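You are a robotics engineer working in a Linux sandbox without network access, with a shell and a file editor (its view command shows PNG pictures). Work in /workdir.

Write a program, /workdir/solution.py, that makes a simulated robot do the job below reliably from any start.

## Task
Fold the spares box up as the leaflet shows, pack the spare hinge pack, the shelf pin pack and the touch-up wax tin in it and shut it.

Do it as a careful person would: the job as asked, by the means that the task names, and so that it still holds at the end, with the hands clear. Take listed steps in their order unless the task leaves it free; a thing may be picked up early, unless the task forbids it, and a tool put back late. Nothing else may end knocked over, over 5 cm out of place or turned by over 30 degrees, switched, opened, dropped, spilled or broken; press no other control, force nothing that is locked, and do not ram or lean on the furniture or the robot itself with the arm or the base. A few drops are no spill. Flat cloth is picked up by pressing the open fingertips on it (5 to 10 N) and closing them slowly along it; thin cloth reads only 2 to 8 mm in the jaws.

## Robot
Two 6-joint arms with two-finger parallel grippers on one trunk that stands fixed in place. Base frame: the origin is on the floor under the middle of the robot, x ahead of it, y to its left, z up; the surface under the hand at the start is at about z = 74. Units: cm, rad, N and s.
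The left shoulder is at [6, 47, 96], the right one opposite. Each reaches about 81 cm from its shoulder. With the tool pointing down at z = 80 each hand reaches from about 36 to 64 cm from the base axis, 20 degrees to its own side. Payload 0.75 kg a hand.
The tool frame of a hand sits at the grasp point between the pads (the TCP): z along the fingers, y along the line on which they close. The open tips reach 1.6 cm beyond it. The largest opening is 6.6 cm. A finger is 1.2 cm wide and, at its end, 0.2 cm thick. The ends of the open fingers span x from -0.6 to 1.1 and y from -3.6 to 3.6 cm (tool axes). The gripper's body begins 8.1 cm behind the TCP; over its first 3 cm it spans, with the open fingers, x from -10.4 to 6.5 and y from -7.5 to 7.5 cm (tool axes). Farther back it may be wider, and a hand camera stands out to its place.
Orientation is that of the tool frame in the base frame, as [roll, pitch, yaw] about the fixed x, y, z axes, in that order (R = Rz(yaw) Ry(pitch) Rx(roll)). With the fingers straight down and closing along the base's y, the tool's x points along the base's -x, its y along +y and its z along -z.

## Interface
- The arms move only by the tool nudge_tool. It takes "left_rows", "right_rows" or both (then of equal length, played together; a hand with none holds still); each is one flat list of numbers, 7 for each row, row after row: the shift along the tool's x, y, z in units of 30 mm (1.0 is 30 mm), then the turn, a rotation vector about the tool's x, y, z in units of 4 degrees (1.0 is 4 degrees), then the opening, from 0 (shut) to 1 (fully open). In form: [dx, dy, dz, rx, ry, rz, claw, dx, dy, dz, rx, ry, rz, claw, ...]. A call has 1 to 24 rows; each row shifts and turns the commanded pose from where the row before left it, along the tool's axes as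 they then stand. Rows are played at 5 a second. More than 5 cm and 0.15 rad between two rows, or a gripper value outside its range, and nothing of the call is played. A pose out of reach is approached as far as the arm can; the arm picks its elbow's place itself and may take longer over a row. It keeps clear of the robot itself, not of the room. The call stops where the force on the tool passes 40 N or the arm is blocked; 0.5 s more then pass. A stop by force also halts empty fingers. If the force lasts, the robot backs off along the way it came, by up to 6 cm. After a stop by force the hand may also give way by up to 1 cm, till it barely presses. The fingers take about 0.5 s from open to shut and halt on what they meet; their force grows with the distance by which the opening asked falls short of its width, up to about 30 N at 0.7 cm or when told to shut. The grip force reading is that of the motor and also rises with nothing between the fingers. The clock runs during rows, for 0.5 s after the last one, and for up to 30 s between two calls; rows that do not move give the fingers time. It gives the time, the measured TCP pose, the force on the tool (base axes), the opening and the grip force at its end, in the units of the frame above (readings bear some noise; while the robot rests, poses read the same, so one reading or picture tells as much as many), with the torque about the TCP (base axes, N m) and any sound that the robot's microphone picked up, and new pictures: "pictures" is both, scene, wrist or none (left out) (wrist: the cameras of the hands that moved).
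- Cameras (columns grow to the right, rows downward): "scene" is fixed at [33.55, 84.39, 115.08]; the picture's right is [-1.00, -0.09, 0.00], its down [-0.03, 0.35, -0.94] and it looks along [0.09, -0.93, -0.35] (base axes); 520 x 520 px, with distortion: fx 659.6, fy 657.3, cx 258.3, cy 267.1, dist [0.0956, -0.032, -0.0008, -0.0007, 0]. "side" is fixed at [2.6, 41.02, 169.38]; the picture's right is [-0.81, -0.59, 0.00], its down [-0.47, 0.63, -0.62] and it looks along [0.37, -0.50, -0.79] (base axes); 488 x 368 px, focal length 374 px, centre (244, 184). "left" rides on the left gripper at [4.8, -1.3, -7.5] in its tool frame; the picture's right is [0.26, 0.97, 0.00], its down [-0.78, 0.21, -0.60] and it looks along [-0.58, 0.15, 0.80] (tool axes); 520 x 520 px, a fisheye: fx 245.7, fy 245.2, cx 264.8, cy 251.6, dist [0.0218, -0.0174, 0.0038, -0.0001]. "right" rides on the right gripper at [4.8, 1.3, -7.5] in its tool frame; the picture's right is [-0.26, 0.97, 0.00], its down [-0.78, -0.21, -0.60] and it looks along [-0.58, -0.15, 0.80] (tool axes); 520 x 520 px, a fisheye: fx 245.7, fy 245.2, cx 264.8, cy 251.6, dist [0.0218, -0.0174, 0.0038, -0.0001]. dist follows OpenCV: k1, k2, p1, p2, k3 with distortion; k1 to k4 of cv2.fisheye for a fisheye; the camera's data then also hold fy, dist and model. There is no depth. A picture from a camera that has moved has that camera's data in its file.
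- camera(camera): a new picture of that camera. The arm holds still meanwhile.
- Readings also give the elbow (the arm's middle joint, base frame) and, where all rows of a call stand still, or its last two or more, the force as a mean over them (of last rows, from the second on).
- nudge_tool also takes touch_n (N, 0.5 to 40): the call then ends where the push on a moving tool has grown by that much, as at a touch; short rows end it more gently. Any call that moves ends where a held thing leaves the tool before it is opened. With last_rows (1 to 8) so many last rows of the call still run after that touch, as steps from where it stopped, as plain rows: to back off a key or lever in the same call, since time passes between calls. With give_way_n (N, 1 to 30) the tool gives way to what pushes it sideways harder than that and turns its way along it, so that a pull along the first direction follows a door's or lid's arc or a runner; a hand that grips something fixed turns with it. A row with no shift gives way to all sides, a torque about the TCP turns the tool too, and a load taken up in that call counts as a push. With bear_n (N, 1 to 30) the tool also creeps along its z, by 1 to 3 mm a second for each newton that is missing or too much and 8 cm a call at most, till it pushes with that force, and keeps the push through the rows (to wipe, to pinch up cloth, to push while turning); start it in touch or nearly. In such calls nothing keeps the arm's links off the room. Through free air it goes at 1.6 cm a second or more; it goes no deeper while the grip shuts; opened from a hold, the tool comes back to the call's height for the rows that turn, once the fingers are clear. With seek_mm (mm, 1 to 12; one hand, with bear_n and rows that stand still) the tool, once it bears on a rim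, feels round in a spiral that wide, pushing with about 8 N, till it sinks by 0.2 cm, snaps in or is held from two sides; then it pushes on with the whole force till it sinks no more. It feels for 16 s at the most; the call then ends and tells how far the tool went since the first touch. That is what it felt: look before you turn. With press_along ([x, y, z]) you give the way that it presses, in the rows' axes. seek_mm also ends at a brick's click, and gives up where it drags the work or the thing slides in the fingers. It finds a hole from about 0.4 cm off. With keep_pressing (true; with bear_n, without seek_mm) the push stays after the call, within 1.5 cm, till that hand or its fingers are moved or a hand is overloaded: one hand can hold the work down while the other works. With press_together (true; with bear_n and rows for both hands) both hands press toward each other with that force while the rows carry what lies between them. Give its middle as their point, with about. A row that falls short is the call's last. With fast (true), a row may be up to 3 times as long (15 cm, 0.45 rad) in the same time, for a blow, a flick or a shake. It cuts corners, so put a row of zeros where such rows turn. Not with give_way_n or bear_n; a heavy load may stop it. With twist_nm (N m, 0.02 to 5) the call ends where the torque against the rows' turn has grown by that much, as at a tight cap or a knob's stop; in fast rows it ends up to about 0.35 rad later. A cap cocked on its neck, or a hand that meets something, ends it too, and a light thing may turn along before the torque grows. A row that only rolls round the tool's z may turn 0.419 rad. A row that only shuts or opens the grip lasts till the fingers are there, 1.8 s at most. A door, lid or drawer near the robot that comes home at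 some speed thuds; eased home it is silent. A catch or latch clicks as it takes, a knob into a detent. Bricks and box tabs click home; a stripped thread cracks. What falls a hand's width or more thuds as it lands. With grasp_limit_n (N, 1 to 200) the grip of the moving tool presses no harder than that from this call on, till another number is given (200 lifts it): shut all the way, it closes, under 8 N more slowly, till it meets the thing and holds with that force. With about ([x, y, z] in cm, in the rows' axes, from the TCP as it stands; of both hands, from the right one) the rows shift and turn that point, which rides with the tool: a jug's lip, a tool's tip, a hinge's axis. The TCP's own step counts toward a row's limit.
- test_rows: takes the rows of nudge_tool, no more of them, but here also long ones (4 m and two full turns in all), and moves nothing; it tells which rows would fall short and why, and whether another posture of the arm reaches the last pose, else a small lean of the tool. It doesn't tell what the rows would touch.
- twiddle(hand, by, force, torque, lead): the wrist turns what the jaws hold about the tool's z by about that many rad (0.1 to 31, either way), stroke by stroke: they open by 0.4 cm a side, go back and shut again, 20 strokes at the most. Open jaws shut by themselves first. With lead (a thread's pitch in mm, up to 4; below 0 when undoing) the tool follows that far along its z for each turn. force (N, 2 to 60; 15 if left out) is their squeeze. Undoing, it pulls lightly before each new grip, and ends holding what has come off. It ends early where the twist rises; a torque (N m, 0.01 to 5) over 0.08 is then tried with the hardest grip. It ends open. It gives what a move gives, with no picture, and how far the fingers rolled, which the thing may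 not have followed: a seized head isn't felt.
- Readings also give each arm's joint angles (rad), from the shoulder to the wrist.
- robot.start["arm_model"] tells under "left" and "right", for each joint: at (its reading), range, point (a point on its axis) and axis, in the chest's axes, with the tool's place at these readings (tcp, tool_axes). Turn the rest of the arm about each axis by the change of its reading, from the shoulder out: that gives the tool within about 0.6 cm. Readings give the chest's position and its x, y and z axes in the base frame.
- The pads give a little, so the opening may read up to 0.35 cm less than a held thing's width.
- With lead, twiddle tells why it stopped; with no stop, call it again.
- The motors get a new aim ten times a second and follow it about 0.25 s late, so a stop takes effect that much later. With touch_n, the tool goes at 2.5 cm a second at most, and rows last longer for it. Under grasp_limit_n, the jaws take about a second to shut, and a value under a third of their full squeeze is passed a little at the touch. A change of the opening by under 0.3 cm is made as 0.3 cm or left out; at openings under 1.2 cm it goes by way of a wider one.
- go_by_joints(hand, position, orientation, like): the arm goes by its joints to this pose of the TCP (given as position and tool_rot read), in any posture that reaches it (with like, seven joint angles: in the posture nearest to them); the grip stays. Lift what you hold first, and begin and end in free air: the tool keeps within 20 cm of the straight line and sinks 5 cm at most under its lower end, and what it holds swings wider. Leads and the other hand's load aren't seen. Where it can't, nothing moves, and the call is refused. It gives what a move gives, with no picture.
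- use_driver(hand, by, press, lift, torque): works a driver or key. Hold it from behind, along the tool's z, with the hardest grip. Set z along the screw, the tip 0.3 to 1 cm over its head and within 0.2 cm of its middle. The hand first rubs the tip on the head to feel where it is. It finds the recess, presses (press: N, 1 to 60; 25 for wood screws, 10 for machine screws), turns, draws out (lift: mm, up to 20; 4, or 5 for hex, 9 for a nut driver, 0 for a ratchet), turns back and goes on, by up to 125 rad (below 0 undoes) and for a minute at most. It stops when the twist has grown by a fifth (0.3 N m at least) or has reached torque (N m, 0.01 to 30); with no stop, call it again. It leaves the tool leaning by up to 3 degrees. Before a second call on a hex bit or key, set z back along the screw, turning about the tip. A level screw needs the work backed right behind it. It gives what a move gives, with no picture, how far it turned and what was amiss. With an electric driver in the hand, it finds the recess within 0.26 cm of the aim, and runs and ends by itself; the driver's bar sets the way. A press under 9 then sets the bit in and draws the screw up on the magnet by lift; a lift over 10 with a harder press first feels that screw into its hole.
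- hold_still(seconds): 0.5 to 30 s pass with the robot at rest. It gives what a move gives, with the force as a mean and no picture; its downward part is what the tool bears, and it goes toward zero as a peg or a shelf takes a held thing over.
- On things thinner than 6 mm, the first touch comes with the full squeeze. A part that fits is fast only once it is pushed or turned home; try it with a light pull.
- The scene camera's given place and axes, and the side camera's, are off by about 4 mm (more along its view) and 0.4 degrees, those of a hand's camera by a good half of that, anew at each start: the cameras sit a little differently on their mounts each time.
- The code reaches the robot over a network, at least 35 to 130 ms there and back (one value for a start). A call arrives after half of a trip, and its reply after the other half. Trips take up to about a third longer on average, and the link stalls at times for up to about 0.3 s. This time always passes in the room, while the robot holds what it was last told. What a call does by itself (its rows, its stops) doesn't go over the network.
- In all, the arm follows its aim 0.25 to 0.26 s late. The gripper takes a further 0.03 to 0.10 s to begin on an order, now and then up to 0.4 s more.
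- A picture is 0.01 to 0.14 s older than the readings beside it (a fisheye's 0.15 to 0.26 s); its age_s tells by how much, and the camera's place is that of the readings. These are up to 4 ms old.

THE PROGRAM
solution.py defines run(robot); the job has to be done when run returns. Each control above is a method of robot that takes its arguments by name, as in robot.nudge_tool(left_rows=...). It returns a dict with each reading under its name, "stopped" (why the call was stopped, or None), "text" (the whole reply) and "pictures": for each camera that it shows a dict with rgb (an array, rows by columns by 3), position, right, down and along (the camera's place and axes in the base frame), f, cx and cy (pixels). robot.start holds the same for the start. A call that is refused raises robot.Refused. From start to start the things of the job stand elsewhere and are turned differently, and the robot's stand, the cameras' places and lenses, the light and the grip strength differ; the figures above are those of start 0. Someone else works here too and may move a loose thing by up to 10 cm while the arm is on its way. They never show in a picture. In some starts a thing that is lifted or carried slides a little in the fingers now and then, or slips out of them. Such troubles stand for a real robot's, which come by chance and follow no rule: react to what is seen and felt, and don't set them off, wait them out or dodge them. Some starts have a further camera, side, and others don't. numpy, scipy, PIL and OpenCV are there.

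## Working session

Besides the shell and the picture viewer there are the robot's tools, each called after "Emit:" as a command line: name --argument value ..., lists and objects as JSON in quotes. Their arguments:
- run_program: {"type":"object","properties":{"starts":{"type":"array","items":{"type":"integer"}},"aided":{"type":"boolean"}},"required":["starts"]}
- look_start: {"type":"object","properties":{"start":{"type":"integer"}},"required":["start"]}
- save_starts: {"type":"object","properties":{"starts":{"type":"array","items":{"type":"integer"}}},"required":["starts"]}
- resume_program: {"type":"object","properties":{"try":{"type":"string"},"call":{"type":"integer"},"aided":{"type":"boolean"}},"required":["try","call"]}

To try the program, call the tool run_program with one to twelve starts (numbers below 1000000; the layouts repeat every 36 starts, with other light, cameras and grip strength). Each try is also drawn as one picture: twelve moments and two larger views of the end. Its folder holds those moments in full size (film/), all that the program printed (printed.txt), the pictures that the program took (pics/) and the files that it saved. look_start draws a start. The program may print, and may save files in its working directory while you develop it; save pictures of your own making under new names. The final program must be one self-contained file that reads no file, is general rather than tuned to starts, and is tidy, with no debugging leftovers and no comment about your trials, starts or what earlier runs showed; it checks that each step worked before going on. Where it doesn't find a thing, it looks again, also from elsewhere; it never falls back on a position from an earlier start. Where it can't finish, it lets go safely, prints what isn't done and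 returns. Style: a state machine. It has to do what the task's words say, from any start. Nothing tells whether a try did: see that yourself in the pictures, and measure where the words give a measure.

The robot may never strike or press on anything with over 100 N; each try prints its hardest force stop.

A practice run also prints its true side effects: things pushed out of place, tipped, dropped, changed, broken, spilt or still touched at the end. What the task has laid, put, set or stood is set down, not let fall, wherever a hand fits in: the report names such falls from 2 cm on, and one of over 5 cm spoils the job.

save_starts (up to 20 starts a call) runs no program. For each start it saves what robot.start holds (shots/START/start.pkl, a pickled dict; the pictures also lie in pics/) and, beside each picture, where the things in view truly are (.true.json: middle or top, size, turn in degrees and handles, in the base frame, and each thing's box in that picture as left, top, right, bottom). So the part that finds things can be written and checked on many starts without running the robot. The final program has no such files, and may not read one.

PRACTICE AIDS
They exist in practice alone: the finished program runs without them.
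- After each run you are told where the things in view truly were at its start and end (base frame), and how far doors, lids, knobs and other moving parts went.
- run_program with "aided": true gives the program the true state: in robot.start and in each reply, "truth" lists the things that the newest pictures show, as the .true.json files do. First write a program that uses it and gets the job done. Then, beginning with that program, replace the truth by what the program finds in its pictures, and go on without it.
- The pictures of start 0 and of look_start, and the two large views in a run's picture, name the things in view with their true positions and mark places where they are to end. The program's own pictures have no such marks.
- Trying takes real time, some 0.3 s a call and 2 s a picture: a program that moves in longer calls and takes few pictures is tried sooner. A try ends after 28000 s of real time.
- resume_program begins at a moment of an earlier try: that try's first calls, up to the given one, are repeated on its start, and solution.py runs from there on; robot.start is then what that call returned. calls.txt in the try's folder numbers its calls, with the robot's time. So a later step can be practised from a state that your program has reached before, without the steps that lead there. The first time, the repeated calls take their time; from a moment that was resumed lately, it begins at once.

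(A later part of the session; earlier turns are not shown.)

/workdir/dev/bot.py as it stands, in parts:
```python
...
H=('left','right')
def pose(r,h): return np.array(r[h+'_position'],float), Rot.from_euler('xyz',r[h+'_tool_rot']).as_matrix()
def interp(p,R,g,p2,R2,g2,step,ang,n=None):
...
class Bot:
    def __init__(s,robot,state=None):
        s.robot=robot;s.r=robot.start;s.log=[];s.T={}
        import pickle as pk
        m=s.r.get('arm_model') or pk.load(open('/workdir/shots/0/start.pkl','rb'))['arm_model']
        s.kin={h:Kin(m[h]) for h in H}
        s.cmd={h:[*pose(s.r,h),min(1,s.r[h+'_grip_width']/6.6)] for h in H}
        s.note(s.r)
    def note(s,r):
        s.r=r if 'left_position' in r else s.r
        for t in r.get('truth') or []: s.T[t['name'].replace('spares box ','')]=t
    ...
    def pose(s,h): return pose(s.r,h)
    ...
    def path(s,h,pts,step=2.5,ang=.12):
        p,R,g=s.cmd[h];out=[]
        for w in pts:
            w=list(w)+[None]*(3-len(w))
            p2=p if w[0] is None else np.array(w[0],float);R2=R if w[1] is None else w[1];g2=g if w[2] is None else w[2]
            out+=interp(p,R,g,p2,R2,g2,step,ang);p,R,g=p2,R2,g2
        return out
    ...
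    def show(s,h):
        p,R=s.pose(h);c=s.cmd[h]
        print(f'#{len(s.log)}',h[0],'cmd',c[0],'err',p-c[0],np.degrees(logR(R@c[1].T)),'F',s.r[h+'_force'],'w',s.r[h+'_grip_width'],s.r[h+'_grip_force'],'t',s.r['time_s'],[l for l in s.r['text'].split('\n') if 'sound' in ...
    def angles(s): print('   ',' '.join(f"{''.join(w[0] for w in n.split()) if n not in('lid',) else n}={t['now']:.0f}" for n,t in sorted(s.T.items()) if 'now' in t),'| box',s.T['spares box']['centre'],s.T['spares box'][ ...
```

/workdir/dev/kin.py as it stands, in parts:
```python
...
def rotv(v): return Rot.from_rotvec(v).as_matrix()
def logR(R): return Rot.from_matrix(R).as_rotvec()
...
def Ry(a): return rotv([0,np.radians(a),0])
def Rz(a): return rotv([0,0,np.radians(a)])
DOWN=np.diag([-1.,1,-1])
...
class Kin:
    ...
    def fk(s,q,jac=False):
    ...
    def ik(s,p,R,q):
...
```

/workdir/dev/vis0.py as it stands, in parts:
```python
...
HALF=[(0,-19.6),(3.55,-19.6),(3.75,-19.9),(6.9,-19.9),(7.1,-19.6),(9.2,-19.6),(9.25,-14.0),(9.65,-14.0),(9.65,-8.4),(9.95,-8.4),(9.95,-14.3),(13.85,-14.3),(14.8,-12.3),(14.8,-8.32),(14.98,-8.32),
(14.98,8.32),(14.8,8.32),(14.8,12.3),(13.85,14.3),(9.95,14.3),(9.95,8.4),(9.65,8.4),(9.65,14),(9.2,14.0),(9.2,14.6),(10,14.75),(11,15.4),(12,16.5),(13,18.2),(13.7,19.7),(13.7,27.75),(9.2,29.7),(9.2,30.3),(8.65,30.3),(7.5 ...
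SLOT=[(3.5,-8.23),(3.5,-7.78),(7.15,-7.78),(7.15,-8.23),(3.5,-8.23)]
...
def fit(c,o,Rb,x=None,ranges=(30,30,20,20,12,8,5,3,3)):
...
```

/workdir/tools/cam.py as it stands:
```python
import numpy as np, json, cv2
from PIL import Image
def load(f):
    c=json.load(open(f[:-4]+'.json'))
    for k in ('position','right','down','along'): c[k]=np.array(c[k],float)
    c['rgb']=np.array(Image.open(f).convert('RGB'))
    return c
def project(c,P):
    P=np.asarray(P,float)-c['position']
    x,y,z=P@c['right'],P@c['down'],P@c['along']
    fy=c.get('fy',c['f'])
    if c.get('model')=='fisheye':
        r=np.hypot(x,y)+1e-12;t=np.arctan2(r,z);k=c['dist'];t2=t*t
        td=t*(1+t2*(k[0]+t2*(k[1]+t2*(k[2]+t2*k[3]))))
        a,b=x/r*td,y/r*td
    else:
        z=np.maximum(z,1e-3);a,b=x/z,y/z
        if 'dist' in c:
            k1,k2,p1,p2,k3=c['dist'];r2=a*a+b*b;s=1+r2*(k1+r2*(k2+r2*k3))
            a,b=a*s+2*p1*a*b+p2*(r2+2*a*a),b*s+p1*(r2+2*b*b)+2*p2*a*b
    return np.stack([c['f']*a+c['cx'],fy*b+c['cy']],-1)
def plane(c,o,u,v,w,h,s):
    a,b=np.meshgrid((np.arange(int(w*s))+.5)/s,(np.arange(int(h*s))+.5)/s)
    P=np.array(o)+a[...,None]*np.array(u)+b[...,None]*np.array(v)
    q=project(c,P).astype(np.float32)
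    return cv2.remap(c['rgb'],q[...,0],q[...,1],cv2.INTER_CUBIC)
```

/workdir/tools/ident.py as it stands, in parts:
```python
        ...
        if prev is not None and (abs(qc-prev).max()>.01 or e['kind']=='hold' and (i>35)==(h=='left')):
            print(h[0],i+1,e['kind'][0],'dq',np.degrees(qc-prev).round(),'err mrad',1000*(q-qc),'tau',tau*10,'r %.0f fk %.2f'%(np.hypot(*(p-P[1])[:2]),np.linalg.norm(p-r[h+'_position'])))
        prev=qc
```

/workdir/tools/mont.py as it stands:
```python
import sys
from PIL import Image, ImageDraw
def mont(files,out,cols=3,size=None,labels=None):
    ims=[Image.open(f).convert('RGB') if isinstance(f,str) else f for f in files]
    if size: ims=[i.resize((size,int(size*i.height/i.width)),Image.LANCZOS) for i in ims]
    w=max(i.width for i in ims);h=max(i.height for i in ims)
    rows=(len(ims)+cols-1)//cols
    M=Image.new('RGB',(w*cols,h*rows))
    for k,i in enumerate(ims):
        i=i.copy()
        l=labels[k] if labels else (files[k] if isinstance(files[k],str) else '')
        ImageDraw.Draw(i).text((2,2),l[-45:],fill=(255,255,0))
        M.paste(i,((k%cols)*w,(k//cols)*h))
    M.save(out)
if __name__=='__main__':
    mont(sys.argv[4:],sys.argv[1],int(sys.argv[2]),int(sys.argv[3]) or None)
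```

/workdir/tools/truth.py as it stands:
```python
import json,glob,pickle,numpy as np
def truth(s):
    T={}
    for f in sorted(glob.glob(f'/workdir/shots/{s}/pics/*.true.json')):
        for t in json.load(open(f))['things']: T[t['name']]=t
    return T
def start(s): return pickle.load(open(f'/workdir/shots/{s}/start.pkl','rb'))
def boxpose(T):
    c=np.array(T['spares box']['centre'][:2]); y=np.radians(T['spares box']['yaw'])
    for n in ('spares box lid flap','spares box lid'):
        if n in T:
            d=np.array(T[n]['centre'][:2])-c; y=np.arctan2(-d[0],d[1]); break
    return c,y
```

Emit:
run_program --starts '[25,35,32]' --aided true

```text
start 25: the program ran to its end; ended at 170 s after 67 calls; force stops 0; side effects: none; picture: runs/005_start25/film.png
truly, at the start (base frame, cm): spares box middle [39.7, -10.0, 74.1], turned 2.0 degrees; spare hinge pack middle [57.3, -30.9, 75.2], turned -109.0 degrees; spares box inside top [39.7, -9.9, 74.3], turned 2.0 degrees; shelf pin pack middle [33.1, -39.2, 75.1], turned -139.0 degrees; touch-up wax tin middle [39.7, 35.8, 75.2], turned -72.0 degrees; spares box left back ear middle [27.0, 0.9, 74.1], turned to 0.0 degrees (shut 90.0, open 0.0); spares box left lid wing middle [27.8, 12.1, 74.1], turned to 0.0 degrees (shut 90.0, open 0.0); spares box inner wall middle [40.1, -27.3, 74.1], turned to -0.0 degrees (shut 90.0, open 0.0); spares box back wall middle [39.3, 1.3, 74.1], turned to -0.0 degrees (shut 90.0, open 0.0); spares box lid middle [39.0, 12.1, 74.1], turned to 0.0 degrees (shut 90.0, open 0.0); spares box wall top middle [40.1, -24.4, 74.1], turned to -0.0 degrees (shut 90.0, open 0.0); spares box left side middle [27.3, -10.4, 74.1], turned to 0.0 degrees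 (shut 90.0, open 0.0); spares box front wall middle [40.0, -21.4, 74.1], turned to -0.0 degrees (shut 90.0, open 0.0); spares box right front ear middle [52.3, -21.0, 74.1], turned to -0.0 degrees (shut 90.0, open 0.0); spares box lid flap middle [38.8, 22.4, 74.1], turned to 0.0 degrees (shut 90.0, open 0.0); spares box left front ear middle [27.7, -21.6, 74.1], turned to -0.0 degrees (shut 90.0, open 0.0)
truly, at the end (base frame, cm): spares box middle [39.7, -10.0, 74.1], turned 2.0 degrees; spare hinge pack middle [57.3, -30.9, 75.2], turned -109.0 degrees; spares box inside top [39.7, -9.9, 74.3], turned 2.0 degrees; shelf pin pack middle [33.1, -39.2, 75.1], turned -139.0 degrees; touch-up wax tin middle [39.7, 35.8, 75.2], turned -72.0 degrees; spares box inner wall middle [40.1, -27.3, 74.1], turned to -0.0 degrees (shut 90.0, open 0.0); spares box wall top middle [40.1, -24.4, 74.1], turned to -0.0 degrees (shut 90.0, open 0.0); spares box lid flap middle [38.8, 22.4, 74.1], turned to 0.0 degrees (shut 90.0, open 0.0); spares box front wall middle [40.0, -21.4, 74.1], turned to -0.0 degrees (shut 90.0, open 0.0); spares box left front ear middle [27.7, -21.6, 74.1], turned to -0.0 degrees (shut 90.0, open 0.0); spares box right front ear middle [52.3, -21.0, 74.1], turned to -0.0 degrees (shut 90.0, open 0.0); spares box lid middle [39.0, 12.1, 74.1], turned to 0.0 degrees (shut 90.0, open 0.0); spares box left lid wing middle [27.8, 12.1, 74.1], turned to 0.0 degrees (shut 90.0, open 0.0); spares box right lid wing middle [50.3, 12.7, 74.1], turned to 0.0 degrees (shut 90.0, open 0.0); spares box left side middle [27.3, -10.4, 74.1], turned to 0.0 degrees (shut 90.0, open 0.0); spares box right side middle [52.0, -9.7, 74.1], turned to 0.0 degrees (shut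 90.0, open 0.0)
truly, parts that move: spares box left back ear turns from 90 (shut) to 0 (open) degrees: 0 at the start, 0 to 0 on the way, 0 at the end; spares box left lid wing turns from 90 (shut) to 0 (open) degrees: 0 at the start, 0 to 0 on the way, 0 at the end; spares box inner wall turns from 90 (shut) to 0 (open) degrees: -0 at the start, -0 to -0 on the way, -0 at the end; spares box back wall turns from 90 (shut) to 0 (open) degrees: -0 at the start, -0 to -0 on the way, -0 at the end; spares box lid turns from 90 (shut) to 0 (open) degrees: 0 at the start, 0 to 0 on the way, 0 at the end; spares box wall top turns from 90 (shut) to 0 (open) degrees: -0 at the start, -0 to -0 on the way, -0 at the end; spares box left side turns from 90 (shut) to 0 (open) degrees: 0 at the start, 0 to 0 on the way, 0 at the end; spares box front wall turns from 90 (shut) to 0 (open) degrees: -0 at the start, -0 to -0 on the way, -0 at the end

start 35: the program ran to its end; ended at 176 s after 67 calls; force stops 0; side effects: none; picture: runs/005_start35/film.png
truly, at the start (base frame, cm): spares box middle [37.0, -6.8, 74.1], turned -10.0 degrees; spare hinge pack middle [43.9, -41.1, 75.2], turned -14.0 degrees; spares box inside top [37.1, -6.7, 74.3], turned -10.0 degrees; shelf pin pack middle [34.0, -39.6, 75.1], turned -86.0 degrees; touch-up wax tin middle [58.3, 32.4, 75.2], turned 144.0 degrees; spares box back wall middle [39.1, 4.3, 74.1], turned to -0.0 degrees (shut 90.0, open 0.0); spares box left back ear middle [27.0, 6.5, 74.1], turned to 0.0 degrees (shut 90.0, open 0.0); spares box left side middle [24.9, -4.6, 74.1], turned to 0.0 degrees (shut 90.0, open 0.0); spares box lid middle [41.0, 14.9, 74.1], turned to 0.0 degrees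 (shut 90.0, open 0.0); spares box left lid wing middle [30.0, 17.3, 74.1], turned to 0.0 degrees (shut 90.0, open 0.0); spares box right back ear middle [51.2, 2.0, 74.1], turned to 0.0 degrees (shut 90.0, open 0.0); spares box right side middle [49.1, -9.0, 74.1], turned to 0.0 degrees (shut 90.0, open 0.0); spares box right lid wing middle [52.2, 13.2, 74.1], turned to 0.0 degrees (shut 90.0, open 0.0); spares box front wall middle [35.0, -18.0, 74.1], turned to -0.0 degrees (shut 90.0, open 0.0); spares box left front ear middle [22.9, -15.7, 74.1], turned to -0.0 degrees (shut 90.0, open 0.0); spares box inner wall middle [33.9, -23.8, 74.1], turned to -0.0 degrees (shut 90.0, open 0.0)
truly, at the end (base frame, cm): spares box middle [37.0, -6.8, 74.1], turned -10.0 degrees; spare hinge pack middle [43.9, -41.1, 75.2], turned -14.0 degrees; spares box inside top [37.1, -6.7, 74.3], turned -10.0 degrees; shelf pin pack middle [34.0, -39.6, 75.1], turned -86.0 degrees; touch-up wax tin middle [58.3, 32.4, 75.2], turned 144.0 degrees; spares box inner wall middle [33.9, -23.8, 74.1], turned to -0.0 degrees (shut 90.0, open 0.0); spares box lid flap middle [42.9, 25.1, 74.1], turned to 0.0 degrees (shut 90.0, open 0.0); spares box wall top middle [34.4, -20.9, 74.1], turned to -0.0 degrees (shut 90.0, open 0.0); spares box front wall middle [35.0, -18.0, 74.1], turned to -0.0 degrees (shut 90.0, open 0.0); spares box left lid wing middle [30.0, 17.3, 74.1], turned to 0.0 degrees (shut 90.0, open 0.0); spares box right front ear middle [47.1, -20.1, 74.1], turned to -0.0 degrees (shut 90.0, open 0.0); spares box lid middle [41.0, 14.9, 74.1], turned to 0.0 degrees (shut 90.0, open 0.0); spares box left front ear middle [22.9, -15.7, 74.1], turned to -0.0 degrees (shut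 90.0, open 0.0); spares box right lid wing middle [52.2, 13.2, 74.1], turned to 0.0 degrees (shut 90.0, open 0.0); spares box right side middle [49.1, -9.0, 74.1], turned to 0.0 degrees (shut 90.0, open 0.0); spares box left back ear middle [27.0, 6.5, 74.1], turned to 0.0 degrees (shut 90.0, open 0.0)
truly, parts that move: spares box back wall turns from 90 (shut) to 0 (open) degrees: -0 at the start, -0 to -0 on the way, -0 at the end; spares box left back ear turns from 90 (shut) to 0 (open) degrees: 0 at the start, 0 to 0 on the way, 0 at the end; spares box left side turns from 90 (shut) to 0 (open) degrees: 0 at the start, 0 to 0 on the way, 0 at the end; spares box lid turns from 90 (shut) to 0 (open) degrees: 0 at the start, 0 to 0 on the way, 0 at the end; spares box left lid wing turns from 90 (shut) to 0 (open) degrees: 0 at the start, 0 to 0 on the way, 0 at the end; spares box right back ear turns from 90 (shut) to 0 (open) degrees: 0 at the start, 0 to 0 on the way, 0 at the end; spares box right side turns from 90 (shut) to 0 (open) degrees: 0 at the start, 0 to 0 on the way, 0 at the end; spares box right lid wing turns from 90 (shut) to 0 (open) degrees: 0 at the start, 0 to 0 on the way, 0 at the end

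start 32: the program ran to its end; ended at 171 s after 67 calls; force stops 0; side effects: none; picture: runs/005_start32/film.png
truly, at the start (base frame, cm): spares box middle [34.8, -5.7, 74.1], turned -2.0 degrees; spare hinge pack middle [48.5, -26.9, 75.2], turned 116.0 degrees; spares box inside top [34.8, -5.6, 74.3], turned -2.0 degrees; shelf pin pack middle [37.5, -36.5, 75.1], turned -5.0 degrees; touch-up wax tin middle [33.1, 34.0, 75.2], turned -14.0 degrees; spares box inner wall middle [34.1, -23.0, 74.1], turned to -0.0 degrees (shut 90.0, open 0.0); spares box wall top middle [34.2, -20.0, 74.1], turned to -0.0 degrees (shut 90.0, open 0.0); spares box front wall middle [34.3, -17.1, 74.1], turned to -0.0 degrees (shut 90.0, open 0.0); spares box right front ear middle [46.6, -17.5, 74.1], turned to -0.0 degrees (shut 90.0, open 0.0); spares box back wall middle [35.3, 5.6, 74.1], turned to -0.0 degrees (shut 90.0, open 0.0); spares box lid middle [35.7, 16.4, 74.1], turned to 0.0 degrees (shut 90.0, open 0.0); spares box left back ear middle [23.0, 6.0, 74.1], turned to 0.0 degrees (shut 90.0, open 0.0); spares box right back ear middle [47.6, 5.0, 74.1], turned to 0.0 degrees (shut 90.0, open 0.0); spares box left lid wing middle [24.5, 17.2, 74.1], turned to 0.0 degrees (shut 90.0, open 0.0); spares box left front ear middle [22.0, -16.5, 74.1], turned to -0.0 degrees (shut 90.0, open 0.0); spares box right lid wing middle [47.0, 16.2, 74.1], turned to 0.0 degrees (shut 90.0, open 0.0)
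truly, at the end (base frame, cm): spares box middle [34.8, -5.7, 74.1], turned -2.0 degrees; spare hinge pack middle [48.5, -26.9, 75.2], turned 116.0 degrees; spares box inside top [34.8, -5.6, 74.3], turned -2.0 degrees; shelf pin pack middle [37.5, -36.5, 75.1], turned -5.0 degrees; touch-up wax tin middle [33.1, 34.0, 75.2], turned -14.0 degrees; spares box lid flap middle [36.2, 26.7, 74.1], turned to 0.0 degrees (shut 90.0, open 0.0); spares box inner wall middle [34.1, -23.0, 74.1], turned to -0.0 degrees (shut 90.0, open 0.0); spares box wall top middle [34.2, -20.0, 74.1], turned to -0.0 degrees (shut 90.0, open 0.0); spares box front wall middle [34.3, -17.1, 74.1], turned to -0.0 degrees (shut 90.0, open 0.0); spares box lid middle [35.7, 16.4, 74.1], turned to 0.0 degrees (shut 90.0, open 0.0); spares box left lid wing middle [24.5, 17.2, 74.1], turned to 0.0 degrees (shut 90.0, open 0.0); spares box right front ear middle [46.6, -17.5, 74.1], turned to -0.0 degrees (shut 90.0, open 0.0); spares box right lid wing middle [47.0, 16.2, 74.1], turned to 0.0 degrees (shut 90.0, open 0.0); spares box left front ear middle [22.0, -16.5, 74.1], turned to -0.0 degrees (shut 90.0, open 0.0); spares box back wall middle [35.3, 5.6, 74.1], turned to -0.0 degrees (shut 90.0, open 0.0); spares box right side middle [47.1, -6.3, 74.1], turned to 0.0 degrees (shut 90.0, open 0.0)
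truly, parts that move: spares box inner wall turns from 90 (shut) to 0 (open) degrees: -0 at the start, -0 to -0 on the way, -0 at the end; spares box wall top turns from 90 (shut) to 0 (open) degrees: -0 at the start, -0 to -0 on the way, -0 at the end; spares box front wall turns from 90 (shut) to 0 (open) degrees: -0 at the start, -0 to -0 on the way, -0 at the end; spares box right front ear turns from 90 (shut) to 0 (open) degrees: -0 at the start, -0 to -0 on the way, -0 at the end; spares box back wall turns from 90 (shut) to 0 (open) degrees: -0 at the start, -0 to -0 on the way, -0 at the end; spares box lid turns from 90 (shut) to 0 (open) degrees: 0 at the start, 0 to 0 on the way, 0 at the end; spares box left back ear turns from 90 (shut) to 0 (open) degrees: 0 at the start, 0 to 0 on the way, 0 at the end; spares box right back ear turns from 90 (shut) to 0 (open) degrees: 0 at the start, 0 to 0 on the way, 0 at the end
```

```bash
ls /workdir/runs
```

```text
003_start1
004_start25
005_start25
005_start32
005_start35
```

```bash
cd /workdir; cat > tools/t3.py <<'E'
import sys; sys.path[:0]=['/workdir/tools','/workdir/dev']
from vis0 import *
from bot import *
from truth import *
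import pickle
D=[]
for s in (25,35,32):
    L=pickle.load(open(f'runs/005_start{s}/log.pkl','rb'));T=truth(s);c,y=boxpose(T);Rb=rotv([0,0,y]);o=np.r_[c,74.28]
    m=start(s)['arm_model']
    for h in H:
        K=Kin(m[h]);prev=None
        for e in L:
            r=e['r'];q=np.array(r[h+'_joint angles'])[J];qc,err=K.ik(*e['cmd'][h][:2],q)
            if h in r.get('pictures',{}):
                cam=r['pictures'][h];x,n,mm=fit(cam,o,Rb);p,R=pose(r,h)
                dp=cam['position']+x[:3]+rotv(x[3:])@(p-cam['position'])-p
                _,_,Jm,P=K.fk(q,True)
                D.append(dict(s=s,h=h,q=q,qc=qc,dq=q-prev[0],dqc=qc-prev[1],e=np.r_[dp,x[3:]],J=Jm,P=P,p=p,R=R,n=n,m=mm,F=r[h+'_force']))
            prev=q,qc
pickle.dump(D,open('v/D.pkl','wb'))
E
python3 tools/t3.py; cat > tools/t4.py <<'E'
import pickle,numpy as np
np.set_printoptions(suppress=True,linewidth=220,formatter={'float':lambda x:'%5.0f'%x})
D=pickle.load(open('v/D.pkl','rb'))
for d in D:
    if d['s']==25 and d['h']=='right':
        print(d['n'],d['m'],'dq',d['dq']*1000,'q-qc',(d['q']-d['qc'])*1000,'true-q',np.linalg.solve(d['J'],d['e'])*1000,np.round(d['q'][4]*100))
E
python3 tools/t4.py
```

```text
265 278 dq [    0     1     0     0     0     0] q-qc [   -9     3     7    -8     2    -1] true-q [    9    12   -21   -44    39    25] 90.0
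277 289 dq [    7    70  -159    93   146   -65] q-qc [   -9    -0    11   -14    -4    -2] true-q [    9    12   -23   -46    41    26] 104.0
281 296 dq [   -4   -16    35    40    34    18] q-qc [   -2    26    -3   -13     6    -3] true-q [    9    12   -22   -46    41    26] 108.0
213 265 dq [ -391  -260   542   302  -159  -323] q-qc [   -4    15    -5    -9     0    -0] true-q [   11    13   -28   -46    51    31] 92.0
254 297 dq [  -48    -1   -36    68    22  -110] q-qc [   -0    11     8   -10     1     4] true-q [   11    11   -16   -46    32    26] 94.0
245 299 dq [   40    54   -70   -14    37   -84] q-qc [   -3    -5     8    -8    -4    11] true-q [   10    10   -17   -46    36    25] 98.0
203 203 dq [   78   155  -297  -126  -222   691] q-qc [   -2    -1     6    -9     7     0] true-q [   17     9   -11   -58    26    41] 76.0
197 202 dq [  103    11   -78   -70   159    25] q-qc [   -1    -2     6   -13     3     7] true-q [   14     9   -11   -53    29    33] 92.0
223 228 dq [   30    19  -112   -26    77    91] q-qc [   -1     0     1    -9     8     2] true-q [   13     9   -13   -52    30    32] 99.0
243 250 dq [  105   324  -475   210   489  -817] q-qc [   -6     8   -11   -12    13     1] true-q [   10    20   -44   -49    59    35] 148.0
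204 208 dq [   -6  -167   442    54  -328  -168] q-qc [   -2    26    -2   -15     5     4] true-q [    9    12   -28   -50    52    34] 115.0
234 243 dq [   20   -77   120   -96   -91   124] q-qc [   -6    29   -10    -6    10    -6] true-q [    9    12   -26   -49    50    31] 106.0
232 260 dq [   22    94   -63    -5     7   463] q-qc [   -5     1     8   -15    -2     5] true-q [   10    15   -35   -46    57    31] 107.0
269 292 dq [  -45     0   -41   -11   101    21] q-qc [   -1     4    13   -11    -4     2] true-q [   10    14   -30   -46    51    29] 117.0
270 308 dq [   31    18   -30   -72    32   125] q-qc [   -5    -0     7   -11    -4    -4] true-q [   10    14   -31   -46    50    30] 120.0
272 274 dq [ -143   174  -613    53   390  -862] q-qc [   -4    10   -15   -13    11    -3] true-q [   12    26   -53   -51    62    35] 159.0
275 283 dq [  -23  -178   349   -66  -193  -136] q-qc [   -0    35   -17    -7    10     3] true-q [   11    18   -36   -51    54    31] 140.0
275 277 dq [  -20    16   -43    -9    -2   -77] q-qc [   -3    10   -12    -5    13    -0] true-q [   12    17   -35   -52    53    32] 140.0
147 147 dq [   -9   119  -112   225  -489   847] q-qc [   -2     7     0   -14    13    -1] true-q [   15    22   -44   -56    55    42] 91.0
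150 150 dq [  -19    10  -101    -7   107    76] q-qc [   -1    13   -15   -11    17    -3] true-q [   15    21   -41   -55    52    40] 102.0
145 145 dq [   38   -80   241   -59  -236   -24] q-qc [   -5    41   -21    -2    19    -3] true-q [   15    17   -32   -54    48    38] 78.0
141 149 dq [  -16   -82   260  -182   -94   653] q-qc [   -2    31   -10   -11    13     2] true-q [   17    15   -24   -61    37    44] 69.0
157 162 dq [    2   -49    80    40    -4   -77] q-qc [   -4    33   -12   -16    12     8] true-q [   18    12   -19   -62    33    45] 68.0
154 162 dq [   24    45   -87  -176    91   274] q-qc [   -4     1     4   -10     1     3] true-q [   18    15   -24   -60    37    43] 77.0
131 131 dq [  -62   273  -499   260   466 -1602] q-qc [    1     8    -6   -11     7     4] true-q [   12    16   -33   -53    50    35] 124.0
179 179 dq [   24   115  -248    19   238   -14] q-qc [    0    25   -41   -14    22     7] true-q [   11    29   -59   -50    64    35] 148.0
163 163 dq [   23  -163   417   103  -266    77] q-qc [    1    37   -18   -17    12     8] true-q [   10    19   -39   -50    56    33] 121.0
143 143 dq [  -72   -50    36   384  -441   -98] q-qc [    2    31    -8   -21    14     7] true-q [   14    17   -35   -67    49    56] 77.0
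149 149 dq [  -68  -122   262   196  -157  -206] q-qc [   -1    38   -15   -20    10    10] true-q [   14    12   -26   -71    43    58] 61.0
135 135 dq [   58   165  -424  -330   233   544] q-qc [   -3    14   -18    -8    13     1] true-q [   15    20   -42   -65    55    52] 85.0
```

```bash
cd /workdir; cat > tools/t4.py <<'E'
import pickle,numpy as np
np.set_printoptions(suppress=True,linewidth=220,precision=2)
D=pickle.load(open('v/D.pkl','rb'))
def grav(d):
    P,Jm,p,R=d['P'],d['J'],d['p'],d['R'];A=Jm[3:].T;g=np.array([0,0,-9.81])
    ms=[(1,.8,(P[1]+P[2])/2+(P[2]-P[1])*.2),(2,.32,(P[2]+P[3])/2),(3,.41,(P[3]+P[4])/2),(4,.12,(P[4]+P[5])/2),(5,.7,p-R[:,2]*12.5-R[:,0]*1.)]
    return np.array([sum(m*A[j]@np.cross((c-P[j])/100,g) for k,m,c in ms if k>=j) for j in range(6)])
def skew(v):return np.array([[0,-v[2],v[1]],[v[2],0,-v[0]],[-v[1],v[0],0]])
W=np.array([1,1,1,15,15,15])
for name in('off','off+cam','off+cam+flex','off+cam+flex+back','off+cam+flex+back+scale'):
  print(name)
  for s in(25,35,32):
    for h in('left','right'):
        X=[];Y=[]
        for d in D:
            if d['s']!=s or d['h']!=h or d['n']<140 or d['n']<.75*d['m']:continue
            Jm=d['J'];R=d['R'];c=[Jm]
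            if 'cam' in name:c.append(np.block([[R,0*R],[0*R,R*.05]])*.01)
            if 'flex' in name:c.append(Jm*grav(d))
            if 'back' in name:c.append(Jm*np.tanh(d['dq']/.01))
            if 'scale' in name:c.append(Jm*(d['q']-[.9,.5,1.5,0,.9,0]))
            X.append(np.hstack(c)*W[:,None]);Y.append(d['e']*W)
        X=np.vstack(X);Y=np.hstack(Y);a=np.linalg.solve(X.T@X+1e-4*np.eye(X.shape[1])*1,X.T@Y);r=((Y-X@a).reshape(-1,6)/W).std(0)
        print(s,h[0],r[:3],np.degrees(r[3:]),(np.delete(a,range(6,12))*1000).round() if 'back' in name and 'scale' not in name or name=='off+cam+flex' else '', a[6:12]*[.01,.01,.01,.0286,.0286,.0286] if name=='off+cam+flex' else '')
print(np.array([grav(d) for d in D]).mean(0),np.array([grav(d) for d in D]).std(0))
E
python3 tools/t4.py
```

```text
off
25 l [0.06 0.12 0.08] [0.16 0.27 0.12]  
25 r [0.08 0.09 0.1 ] [0.18 0.23 0.15]  
35 l [0.13 0.16 0.09] [0.13 0.26 0.12]  
35 r [0.1  0.22 0.06] [0.22 0.38 0.15]  
32 l [0.1  0.16 0.08] [0.11 0.33 0.1 ]  
32 r [0.09 0.15 0.08] [0.2  0.47 0.21]  
off+cam
25 l [0.03 0.04 0.06] [0.12 0.15 0.11]  
25 r [0.06 0.07 0.09] [0.14 0.25 0.16]  
35 l [0.07 0.16 0.09] [0.14 0.29 0.11]  
35 r [0.09 0.16 0.1 ] [0.24 0.3  0.17]  
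32 l [0.07 0.07 0.07] [0.1  0.27 0.08]  
32 r [0.08 0.13 0.09] [0.21 0.39 0.17]  
off+cam+flex
25 l [0.03 0.04 0.06] [0.12 0.15 0.11] [ -1.  -2.   5.   3. -10. -10.   0.  -0.   0.  -4.  -2. -22.] [-0.04  0.17  0.05 -0.04 -0.32 -0.  ]
25 r [0.06 0.07 0.07] [0.21 0.22 0.12] [ 14.  27. -43. -54.  41.  37.   0.  -2.   5.  -8. -18.  42.] [ 0.1  -0.08 -0.01 -0.1   0.29 -0.  ]
35 l [0.08 0.16 0.09] [0.15 0.26 0.11] [ 11. -13.  -0.  23. -55. -49.   0.  -1.   7.  14. -12. -43.] [-0.07 -0.03  0.21 -0.11 -0.31  0.  ]
35 r [0.08 0.15 0.11] [0.22 0.29 0.13] [  -6.   -9.    7.   46.  -50.   63.    0.   -1.    8.   17.   -1. -186.] [-0.03  0.2  -0.21 -0.12 -0.58  0.  ]
32 l [0.07 0.07 0.07] [0.1  0.26 0.09] [  9. -10.  12.  -8. -23.  35.   0.   0.  -2.  16.   8. -13.] [ 0.14 -0.11 -0.08  0.1  -0.27  0.  ]
32 r [0.08 0.12 0.1 ] [0.22 0.36 0.16] [   1.    4.   -7.   27.  -43.   71.    0.   -2.    9.   -3.  -13. -279.] [ 0.    0.05 -0.01 -0.15 -0.5   0.  ]
off+cam+flex+back
25 l [0.03 0.04 0.06] [0.12 0.15 0.11] [ -1.  -3.   6.   3. -10. -10.   0.   0.  -0.  -4.  -1.  -9.   0.  -0.  -0.  -0.   0.  -0.] 
25 r [0.06 0.07 0.07] [0.2  0.22 0.12] [ 14.  27. -45. -53.  42.  36.   0.  -2.   6.  -7. -23.  42.  -0.   0.   0.  -0.  -1.  -1.] 
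35 l [0.08 0.15 0.08] [0.15 0.26 0.12] [ 11. -14.  -0.  24. -55. -49.   0.  -0.   7.   8. -11. -30.   0.  -1.   0.  -1.  -0.  -0.] 
35 r [0.08 0.14 0.1 ] [0.22 0.29 0.13] [  -6.   -9.   10.   45.  -51.   63.    0.   -1.    7.   17.    5. -176.    0.   -0.   -1.    0.    1.    0.] 
32 l [0.07 0.07 0.07] [0.09 0.25 0.09] [  9.  -9.  10.  -8. -22.  35.   0.   0.  -2.  15.   5.   8.  -0.   0.   0.  -1.  -0.  -1.] 
32 r [0.08 0.11 0.09] [0.24 0.35 0.16] [   1.    4.   -3.   25.  -45.   71.    0.   -2.    8.   -3.   -5. -265.    0.    0.   -1.   -0.    1.    1.] 
off+cam+flex+back+scale
25 l [0.03 0.04 0.06] [0.1  0.15 0.1 ]  
25 r [0.03 0.05 0.05] [0.21 0.21 0.11]  
35 l [0.08 0.12 0.08] [0.21 0.26 0.17]  
35 r [0.07 0.1  0.05] [0.23 0.31 0.17]  
32 l [0.06 0.07 0.07] [0.11 0.24 0.08]  
32 r [0.06 0.08 0.06] [0.24 0.38 0.15]  
[0.   8.24 3.54 0.01 0.14 0.  ] [0.   1.22 0.3  0.1  0.1  0.01]
```

```bash
cd /workdir
cat > dev/bot2.py <<'E'
import sys; sys.path[:0]=['/workdir/tools']
import numpy as np, pickle, copy
from kin import *
import vis0
np.set_printoptions(precision=2,suppress=True,linewidth=200)
H=('left','right')
def pose(r,h): return np.array(r[h+'_position'],float), Rot.from_euler('xyz',r[h+'_tool_rot']).as_matrix()
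def interp(p,R,g,p2,R2,g2,step,ang,n=None):
    rv=logR(R.T@R2)
    n=n or int(max(1,np.ceil(np.linalg.norm(p2-p)/step),np.ceil(np.linalg.norm(rv)/ang)))
    return [(p+(p2-p)*(i+1)/n,R@rotv(rv*(i+1)/n),g+(g2-g)*(i+1)/n) for i in range(n)]
def grav(K,q):
    p,R,Jm,P=K.fk(q,True);A=Jm[3:].T;g=np.array([0,0,-9.81])
    ms=[(1,.8,P[1]+(P[2]-P[1])*.7),(2,.32,(P[2]+P[3])/2),(3,.41,(P[3]+P[4])/2),(4,.12,(P[4]+P[5])/2),(5,.7,p-R[:,2]*12.5-R[:,0]*1.)]
    return np.array([sum(m*A[j]@np.cross((c-P[j])/100,g) for k,m,c in ms if k>=j) for j in range(6)])
SAG=np.array([0,.002,.003,0,0,0]);FRIC=np.array([.002,.014,.008,.003,.003,.005])
TIP=np.array([0,0,1.6])
def ori(head,tilt,roll=0):
    "fingers lean toward heading head by tilt; roll turns the hand about its own axis (anticlockwise from above)"
    return Rz(head)@Ry(-tilt)@Rz(roll)@DOWN
class Bot:
    KEEP=('cmd','des','dirs','off','T','o','Rb','kin','mem')
    def __init__(s,robot,resume=None):
        s.robot=robot;s.r=robot.start;s.log=[];s.T={};s.mem={}
        if s.r['time_s']>0:
            L=pickle.load(open(f'/workdir/runs/{resume}/log.pkl','rb'));i=int(np.argmin([abs(e['r']['time_s']-s.r['time_s']) for e in L]))
            s.log=L[:i+1];s.__dict__.update(copy.deepcopy(L[i]['state']));print('resumed at',i+1,L[i]['r']['time_s'],s.r['time_s']);s.note(s.r);return
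        s.kin={h:Kin(s.r['arm_model'][h]) for h in H};s.off={h:np.zeros(6) for h in H};s.dirs={h:np.zeros(6) for h in H}
        s.cmd={h:[*pose(s.r,h),1] for h in H};s.des={h:[s.pose(h)[0],s.pose(h)[1],1] for h in H}
        s.note(s.r);s.boxpose()
    def boxpose(s):
        from truth import boxpose
        T={'spares box':s.T['spares box']}
        c,y=boxpose(T)
        for n in ('lid','back wall'):
            if n in s.T and abs(s.T['back wall']['now'])<2:
                d=np.array(s.T[n]['centre'][:2])-c;y=np.arctan2(-d[0],d[1]);break
        s.o=np.r_[c,74.];s.Rb=rotv([0,0,y])
    def B(s,u,v,z): return s.o+s.Rb@np.array([u,v,z],float)
    def note(s,r):
        s.r=r if 'left_position' in r else s.r
        for t in r.get('truth') or []: s.T[t['name'].replace('spares box ','')]=t
    def q(s,h): return np.array(s.r[h+'_joint angles'])[J]
    def pose(s,h):
        p,R=s.kin[h].fk(s.q(h)+s.off[h]);return p+R@TIP,R
    def rec(s,r,kind):
        s.note(r);r=dict(s.r if 'time_s' not in r else r);r.pop('pictures',None)
        s.log.append(dict(kind=kind,r=r,state=copy.deepcopy({k:getattr(s,k) for k in s.KEEP})))
    def save(s): pickle.dump(s.log,open('log.pkl','wb'))
    def joints(s,h,p,R):
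        r=s.robot.go_by_joints(hand=h,position=[float(x) for x in p],orientation=[float(x) for x in Rot.from_matrix(R).as_euler('xyz')])
        s.cmd[h][:2]=np.array(p,float),R;s.note(r);s.des[h][:2]=s.pose(h);s.rec(r,'joints');return r
    def comp(s,h,P):
        K=s.kin[h];q=s.q(h)+s.off[h];d=s.dirs[h].copy();out=[]
        for p,R,g in P:
            q2,e=K.ik(p-R@TIP,R,q)
            if e>.05: print('UNREACHABLE',h,p,e)
            dq=q2-q;d=np.clip(d+dq/.002,-1,1);q=q2
            out.append((*K.fk(q-s.off[h]-SAG*grav(K,q)+FRIC*d),g))
        s.dirs[h]=d
        return out
    def play(s,paths,pics='none',rest=1,**kw):
        n=max(len(v) for v in paths.values())+rest
        C={h:s.comp(h,list(P)+[P[-1]]*(n-len(P))) for h,P in paths.items()}
        for i in range(0,n,24):
            a={};end={}
            for h,P in C.items():
                p,R,g=s.cmd[h];rows=[]
                for p2,R2,g2 in P[i:i+24]:
                    rows+=list(R.T@(p2-p)/3)+list(np.degrees(logR(R.T@R2))/4)+[min(1,max(0,g2))];p,R,g=p2,R2,g2
                a[h+'_rows']=[float(x) for x in rows];end[h]=[p,R,g]
            r=s.robot.nudge_tool(**a,pictures=pics if i+24>=n else 'none',**kw)
            s.cmd.update(end);s.note(r)
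            for h in paths:s.des[h]=list(paths[h][min(i+23,len(paths[h])-1)])
            if r['stopped']:
                print('STOP',r['stopped'])
                for h in paths: s.cmd[h][:2]=pose(r,h);s.des[h][:2]=s.pose(h)
            s.rec(r,'rows')
            if r['stopped']:break
        return r
    def path(s,h,pts,step=2.5,ang=.1):
        p,R,g=s.des[h];out=[]
        for w in pts:
            w=list(w)+[None]*(3-len(w))
            p2=p if w[0] is None else np.array(w[0],float);R2=R if w[1] is None else w[1];g2=g if w[2] is None else w[2]
            out+=interp(p,R,g,p2,R2,g2,step,ang);p,R,g=p2,R2,g2
        return out
    def go(s,h,p=None,R=None,g=None,step=2.5,ang=.1,show=False,**kw):
        r=s.play({h:s.path(h,[(p,R,g)],step,ang)},**kw)
        if show:s.show(h)
        return r
    def along(s,h,pts,step=1,ang=.1,show=True,**kw):
        r=s.play({h:s.path(h,pts,step,ang)},**kw)
        if show:s.show(h)
        return r
    def show(s,h):
        p,R=s.pose(h);c=s.des[h]
        print(f'#{len(s.log)}',h[0],'des',s.Rb.T@(c[0]-s.o),'err',s.Rb.T@(p-c[0]),'F',s.r[h+'_force'],'w',s.r[h+'_grip_width'],s.r[h+'_grip_force'],*[l for l in s.r['text'].split('\n') if 'sound' in l or 'short' in l or 'hear' in l])
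    def look(s,*cams):
        for c in cams or ('scene',):
            r=s.robot.camera(camera=c);s.rec(r,'cam')
        s.angles();return r
    def angles(s): print(f'#{len(s.log)}  ',' '.join(f"{''.join(w[0] for w in n.split()) if n not in('lid',) else n}={t['now']:.0f}" for n,t in sorted(s.T.items()) if 'now' in t and abs(t['now'])>.6),'| box',s.T['spares box']['centre'],s.T['spares box']['yaw'],s.T['spares box']['tilt'])
    def calibrate(s):
        for h,sg in (('right',-1),('left',1)): s.joints(h,[30,sg*40,100],DOWN)
        for h,sg in (('right',-1),('left',1)):
            X=[];Y=[];W=np.array([1,1,1,20,20,20]);K=s.kin[h]
            for p,R in (([34,sg*14,84],ori(-sg*60,10,0)),([38,sg*8,82],ori(-sg*70,30,sg*50)),([32,sg*8,82],ori(-sg*60,10,-sg*40))):
                r=s.go(h,p,R,pics='wrist',rest=4);cam=r['pictures'][h];x,n,m=vis0.fit(cam,s.B(0,0,.28),s.Rb);p,R=pose(r,h)
                e=np.r_[cam['position']+x[:3]+rotv(x[3:])@(p-cam['position'])-p,x[3:]]
                if n>.7*m:X.append(K.fk(s.q(h),True)[2]*W[:,None]);Y.append(e*W)
            X=np.vstack(X);Y=np.hstack(Y);s.off[h]=np.linalg.lstsq(X,Y)[0];print(h,s.off[h]*1000,(Y-X@s.off[h]).std(),len(Y)//6)
            s.des[h][:2]=s.pose(h)
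            s.go(h,[33,sg*28,92],ori(-sg*60,10))
E
cat > solution.py <<'E'
import sys; sys.path.insert(0,'/workdir/dev')
from bot2 import *
def run(robot):
    b=Bot(robot)
    try: job(b)
    finally: b.save()
def job(b):
    b.calibrate()
    b.go('left',[36,8,88],ori(-90,50,0),show=True)
    for yaw in (0,90,45):
        b.go('right',[36,-12,82],ori(yaw,0,0),g=1,show=True,rest=3);b.look('left')
    b.go('left',[36,8,98],ori(-90,50,0),show=True)
    for yaw in (0,90):
        b.go('right',[36,-12,82],ori(yaw,0,0),g=1,show=True,rest=3);b.look('left')
    b.go('right',[36,-20,88],ori(60,0,0))
    b.go('left',b.B(-2,7,5),ori(-75,35,0),g=.5,show=True)
    for z in (2,1,.5,.2,0,-.3,-.6,-1): b.go('left',b.B(-2,7,z),step=.5,show=True)
    R=ori(90,10,0)
    b.go('right',b.B(16.5,-3,5),R,g=0,show=True)
    for z in (2,1,.5,.2,0,-.3): b.go('right',b.B(16.5,-3,z),step=.5,show=True)
    b.look('right')
E
```

```text
(no output)
```

Emit:
run_program --starts '[25]' --aided true

```text
start 25: the program ran to its end; ended at 77 s after 40 calls; force stops 0; side effects: spares box is still touched; picture: runs/006_start25/film.png
truly, at the start (base frame, cm): spares box middle [39.7, -10.0, 74.1], turned 2.0 degrees; spare hinge pack middle [57.3, -30.9, 75.2], turned -109.0 degrees; spares box inside top [39.7, -9.9, 74.3], turned 2.0 degrees; shelf pin pack middle [33.1, -39.2, 75.1], turned -139.0 degrees; touch-up wax tin middle [39.7, 35.8, 75.2], turned -72.0 degrees; spares box left back ear middle [27.0, 0.9, 74.1], turned to 0.0 degrees (shut 90.0, open 0.0); spares box left lid wing middle [27.8, 12.1, 74.1], turned to 0.0 degrees (shut 90.0, open 0.0); spares box inner wall middle [40.1, -27.3, 74.1], turned to -0.0 degrees (shut 90.0, open 0.0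); spares box back wall middle [39.3, 1.3, 74.1], turned to -0.0 degrees (shut 90.0, open 0.0); spares box lid middle [39.0, 12.1, 74.1], turned to 0.0 degrees (shut 90.0, open 0.0); spares box wall top middle [40.1, -24.4, 74.1], turned to -0.0 degrees (shut 90.0, open 0.0); spares box left side middle [27.3, -10.4, 74.1], turned to 0.0 degrees (shut 90.0, open 0.0); spares box front wall middle [40.0, -21.4, 74.1], turned to -0.0 degrees (shut 90.0, open 0.0); spares box right front ear middle [52.3, -21.0, 74.1], turned to -0.0 degrees (shut 90.0, open 0.0); spares box lid flap middle [38.8, 22.4, 74.1], turned to 0.0 degrees (shut 90.0, open 0.0); spares box left front ear middle [27.7, -21.6, 74.1], turned to -0.0 degrees (shut 90.0, open 0.0)
truly, at the end (base frame, cm): spares box middle [40.2, -10.8, 74.1], turned 2.0 degrees; spare hinge pack middle [57.3, -30.9, 75.2], turned -109.0 degrees; spares box inside top [40.2, -10.6, 74.3], turned 2.0 degrees; shelf pin pack middle [33.1, -39.2, 75.1], turned -139.0 degrees; touch-up wax tin middle [39.7, 35.8, 75.2], turned -72.0 degrees; spares box back wall middle [39.9, 0.5, 74.2], turned to 0.1 degrees (shut 90.0, open 0.0); spares box right side middle [52.6, -10.4, 74.2], turned to 0.0 degrees (shut 90.0, open 0.0); spares box right front ear middle [52.9, -21.7, 74.2], turned to -0.0 degrees (shut 90.0, open 0.0); spares box left back ear middle [27.6, 0.0, 74.2], turned to 0.1 degrees (shut 90.0, open 0.0); spares box left side middle [27.9, -11.2, 74.2], turned to 0.1 degrees (shut 90.0, open 0.0); spares box right back ear middle [52.2, 0.8, 74.2], turned to 0.0 degrees (shut 90.0, open 0.0); spares box lid middle [39.5, 11.3, 74.2], turned to -0.1 degrees (shut 90.0, open 0.0); spares box left lid wing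 middle [28.2, 11.3, 74.2], turned to 0.0 degrees (shut 90.0, open 0.0); spares box front wall middle [40.6, -22.1, 74.2], turned to -0.0 degrees (shut 90.0, open 0.0); spares box right lid wing middle [50.7, 12.0, 74.2], turned to 0.0 degrees (shut 90.0, open 0.0); spares box wall top middle [40.7, -25.1, 74.2], turned to 0.0 degrees (shut 90.0, open 0.0)
truly, parts that move: spares box left back ear turns from 90 (shut) to 0 (open) degrees: 0 at the start, 0 to 0.1 on the way, 0.1 at the end; spares box left lid wing turns from 90 (shut) to 0 (open) degrees: 0 at the start, 0 to 0 on the way, 0 at the end; spares box inner wall turns from 90 (shut) to 0 (open) degrees: -0 at the start, -0 to -0 on the way, 0 at the end; spares box back wall turns from 90 (shut) to 0 (open) degrees: -0 at the start, -0 to 0.1 on the way, 0.1 at the end; spares box lid turns from 90 (shut) to 0 (open) degrees: 0 at the start, -0.1 to 0 on the way, -0.1 at the end; spares box wall top turns from 90 (shut) to 0 (open) degrees: -0 at the start, -0 to -0 on the way, 0 at the end; spares box left side turns from 90 (shut) to 0 (open) degrees: 0 at the start, 0 to 0.1 on the way, 0.1 at the end; spares box front wall turns from 90 (shut) to 0 (open) degrees: -0 at the start, -0 to -0 on the way, -0 at the end
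right [  9.13  11.41 -22.43 -51.94  47.59  29.  ] 0.056935939208949966 3
left [ -1.01  -2.21   8.74   1.72 -21.52  -6.21] 0.06341581749773093 3
#11 l des [-3.13 18.11 14.  ] err [-0.1   0.03 -0.15] F [-6.8, 4.2, 2.7] w 6.59 0.0
#12 r des [-3.76 -1.88  8.  ] err [ 0.06  0.04 -0.15] F [-8.5, -9.8, 0.1] w 6.59 0.1
#13    | box [39.7, -10.0, 74.1] 2.0 0
#14 r des [-3.76 -1.88  8.  ] err [-0.18 -0.07 -0.11] F [6.8, 7.9, -3.4] w 6.59 0.0
#15    | box [39.7, -10.0, 74.1] 2.0 0
#16 r des [-3.76 -1.88  8.  ] err [0.02 0.21 0.17] F [1.2, 1.8, -3.6] w 6.59 0.1
#17    | box [39.7, -10.0, 74.1] 2.0 0
#18 l des [-3.13 18.11 24.  ] err [-0.03 -0.05 -0.13] F [0.2, -2.2, -6.5] w 6.59 0.0
#19 r des [-3.76 -1.88  8.  ] err [ 0.08 -0.03  0.04] F [4.3, 5.2, 1.4] w 6.59 0.1
#20    | box [39.7, -10.0, 74.1] 2.0 0
#21 r des [-3.76 -1.88  8.  ] err [ 0.04 -0.2  -0.24] F [-0.4, 0.7, 0.9] w 6.59 0.1
#22    | box [39.7, -10.0, 74.1] 2.0 0
#24 l des [-2.  7.  5.] err [-0.11  0.05 -0.11] F [-6.9, 8.8, 3.5] w 3.29 0.0
#25 l des [-2.  7.  2.] err [ 0.01 -0.01 -0.19] F [-5.7, 8.1, 5.5] w 3.29 0.1
#26 l des [-2.  7.  1.] err [-0.15  0.08 -0.19] F [-1.9, 3.5, 5.2] w 3.29 0.1
#27 l des [-2.   7.   0.5] err [ 0.01 -0.09  0.26] F [-5.1, 7.5, 7.9] w 3.29 0.1
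#28 l des [-2.   7.   0.2] err [ 0.01 -0.15  0.45] F [-6.2, 8.2, 8.8] w 3.29 0.0
#29 l des [-2.  7.  0.] err [ 0.11 -0.3   0.66] F [-2.5, 3.7, 9.2] w 3.29 0.0
#30 l des [-2.   7.  -0.3] err [ 0.24 -0.45  0.98] F [-0.5, 1.8, 11.7] w 3.29 0.1
#31 l des [-2.   7.  -0.6] err [ 0.22 -0.47  1.21] F [-6.1, 8.7, 15.2] w 3.29 0.0
#32 l des [-2.  7. -1.] err [ 0.39 -0.64  1.67] F [-4.3, 6.3, 18.3] w 3.29 0.0
#33 r des [16.5 -3.   5. ] err [ 0.   -0.01  0.11] F [-3.9, -2.5, 3.1] w 0.0 25.9
#34 r des [16.5 -3.   2. ] err [-0.06  0.01 -0.04] F [-5.1, -2.7, 2.8] w 0.0 25.3
#35 r des [16.5 -3.   1. ] err [0.03 0.04 0.17] F [4.1, 1.8, 4.0] w 0.0 25.7
#36 r des [16.5 -3.   0.5] err [-0.18 -0.08 -0.11] F [-7.4, -4.3, 3.8] w 0.0 25.7
#37 r des [16.5 -3.   0.2] err [ 0.   -0.06  0.03] F [-19.2, -11.0, 4.6] w 0.0 26.0
#38 r des [16.5 -3.   0. ] err [0.17 0.01 0.17] F [-20.2, -10.8, 4.9] w 0.0 26.0
#39 r des [16.5 -3.  -0.3] err [0.25 0.05 0.45] F [-4.6, -3.0, 6.9] w 0.0 26.3
#40    | box [40.2, -10.8, 74.1] 2.0 0
```

```bash
cd /workdir; cat > tools/t5.py <<'E'
import sys; sys.path[:0]=['/workdir/tools','/workdir/dev']
from bot2 import *
from cam import *
from mont import mont
import glob
L=pickle.load(open('runs/006_start25/log.pkl','rb'))
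fs=sorted(glob.glob('runs/006_start25/pics/*left.png'))[4:]
ims=[]
for f,i,ax in zip(fs,(13,15,17,20,22),(0,1,0,0,1)):
    if i==17:continue
    e=L[i-1];st=e['state'];c=load(f);T={}
    for h in H:
        q=np.array(e['r'][h+'_joint angles'])[J];T[h]=st['kin'][h].fk(q+st['off'][h]),pose(e['r'],h)
    (p,R),(p0,R0)=T['left'];Q=R@R0.T;c['position']=p+Q@(c['position']-p0)
    for k in('right','down','along'):c[k]=Q@c[k]
    p,R=T['right'][0];S=19
    im=plane(c,p-12*R[:,ax]-24*R[:,2],R[:,ax],R[:,2],24,27,S);im=((im/255.)**.5*255).astype(np.uint8)
    for a in range(-12,12,2):
        for z in range(-24,3,2): cv2.circle(im,((a+12)*S,(z+24)*S),1 if a and z else 2,(255,0,0),-1)
    ims.append(Image.fromarray(im));print(R.T@(c['position']-p))
mont(ims,'v/a.png',4)
E
python3 tools/t5.py
```

```text
[ 1.53 29.85 -6.69]
[-29.92   1.1   -6.69]
[  1.35  29.91 -16.47]
[-29.94   1.27 -17.09]
```

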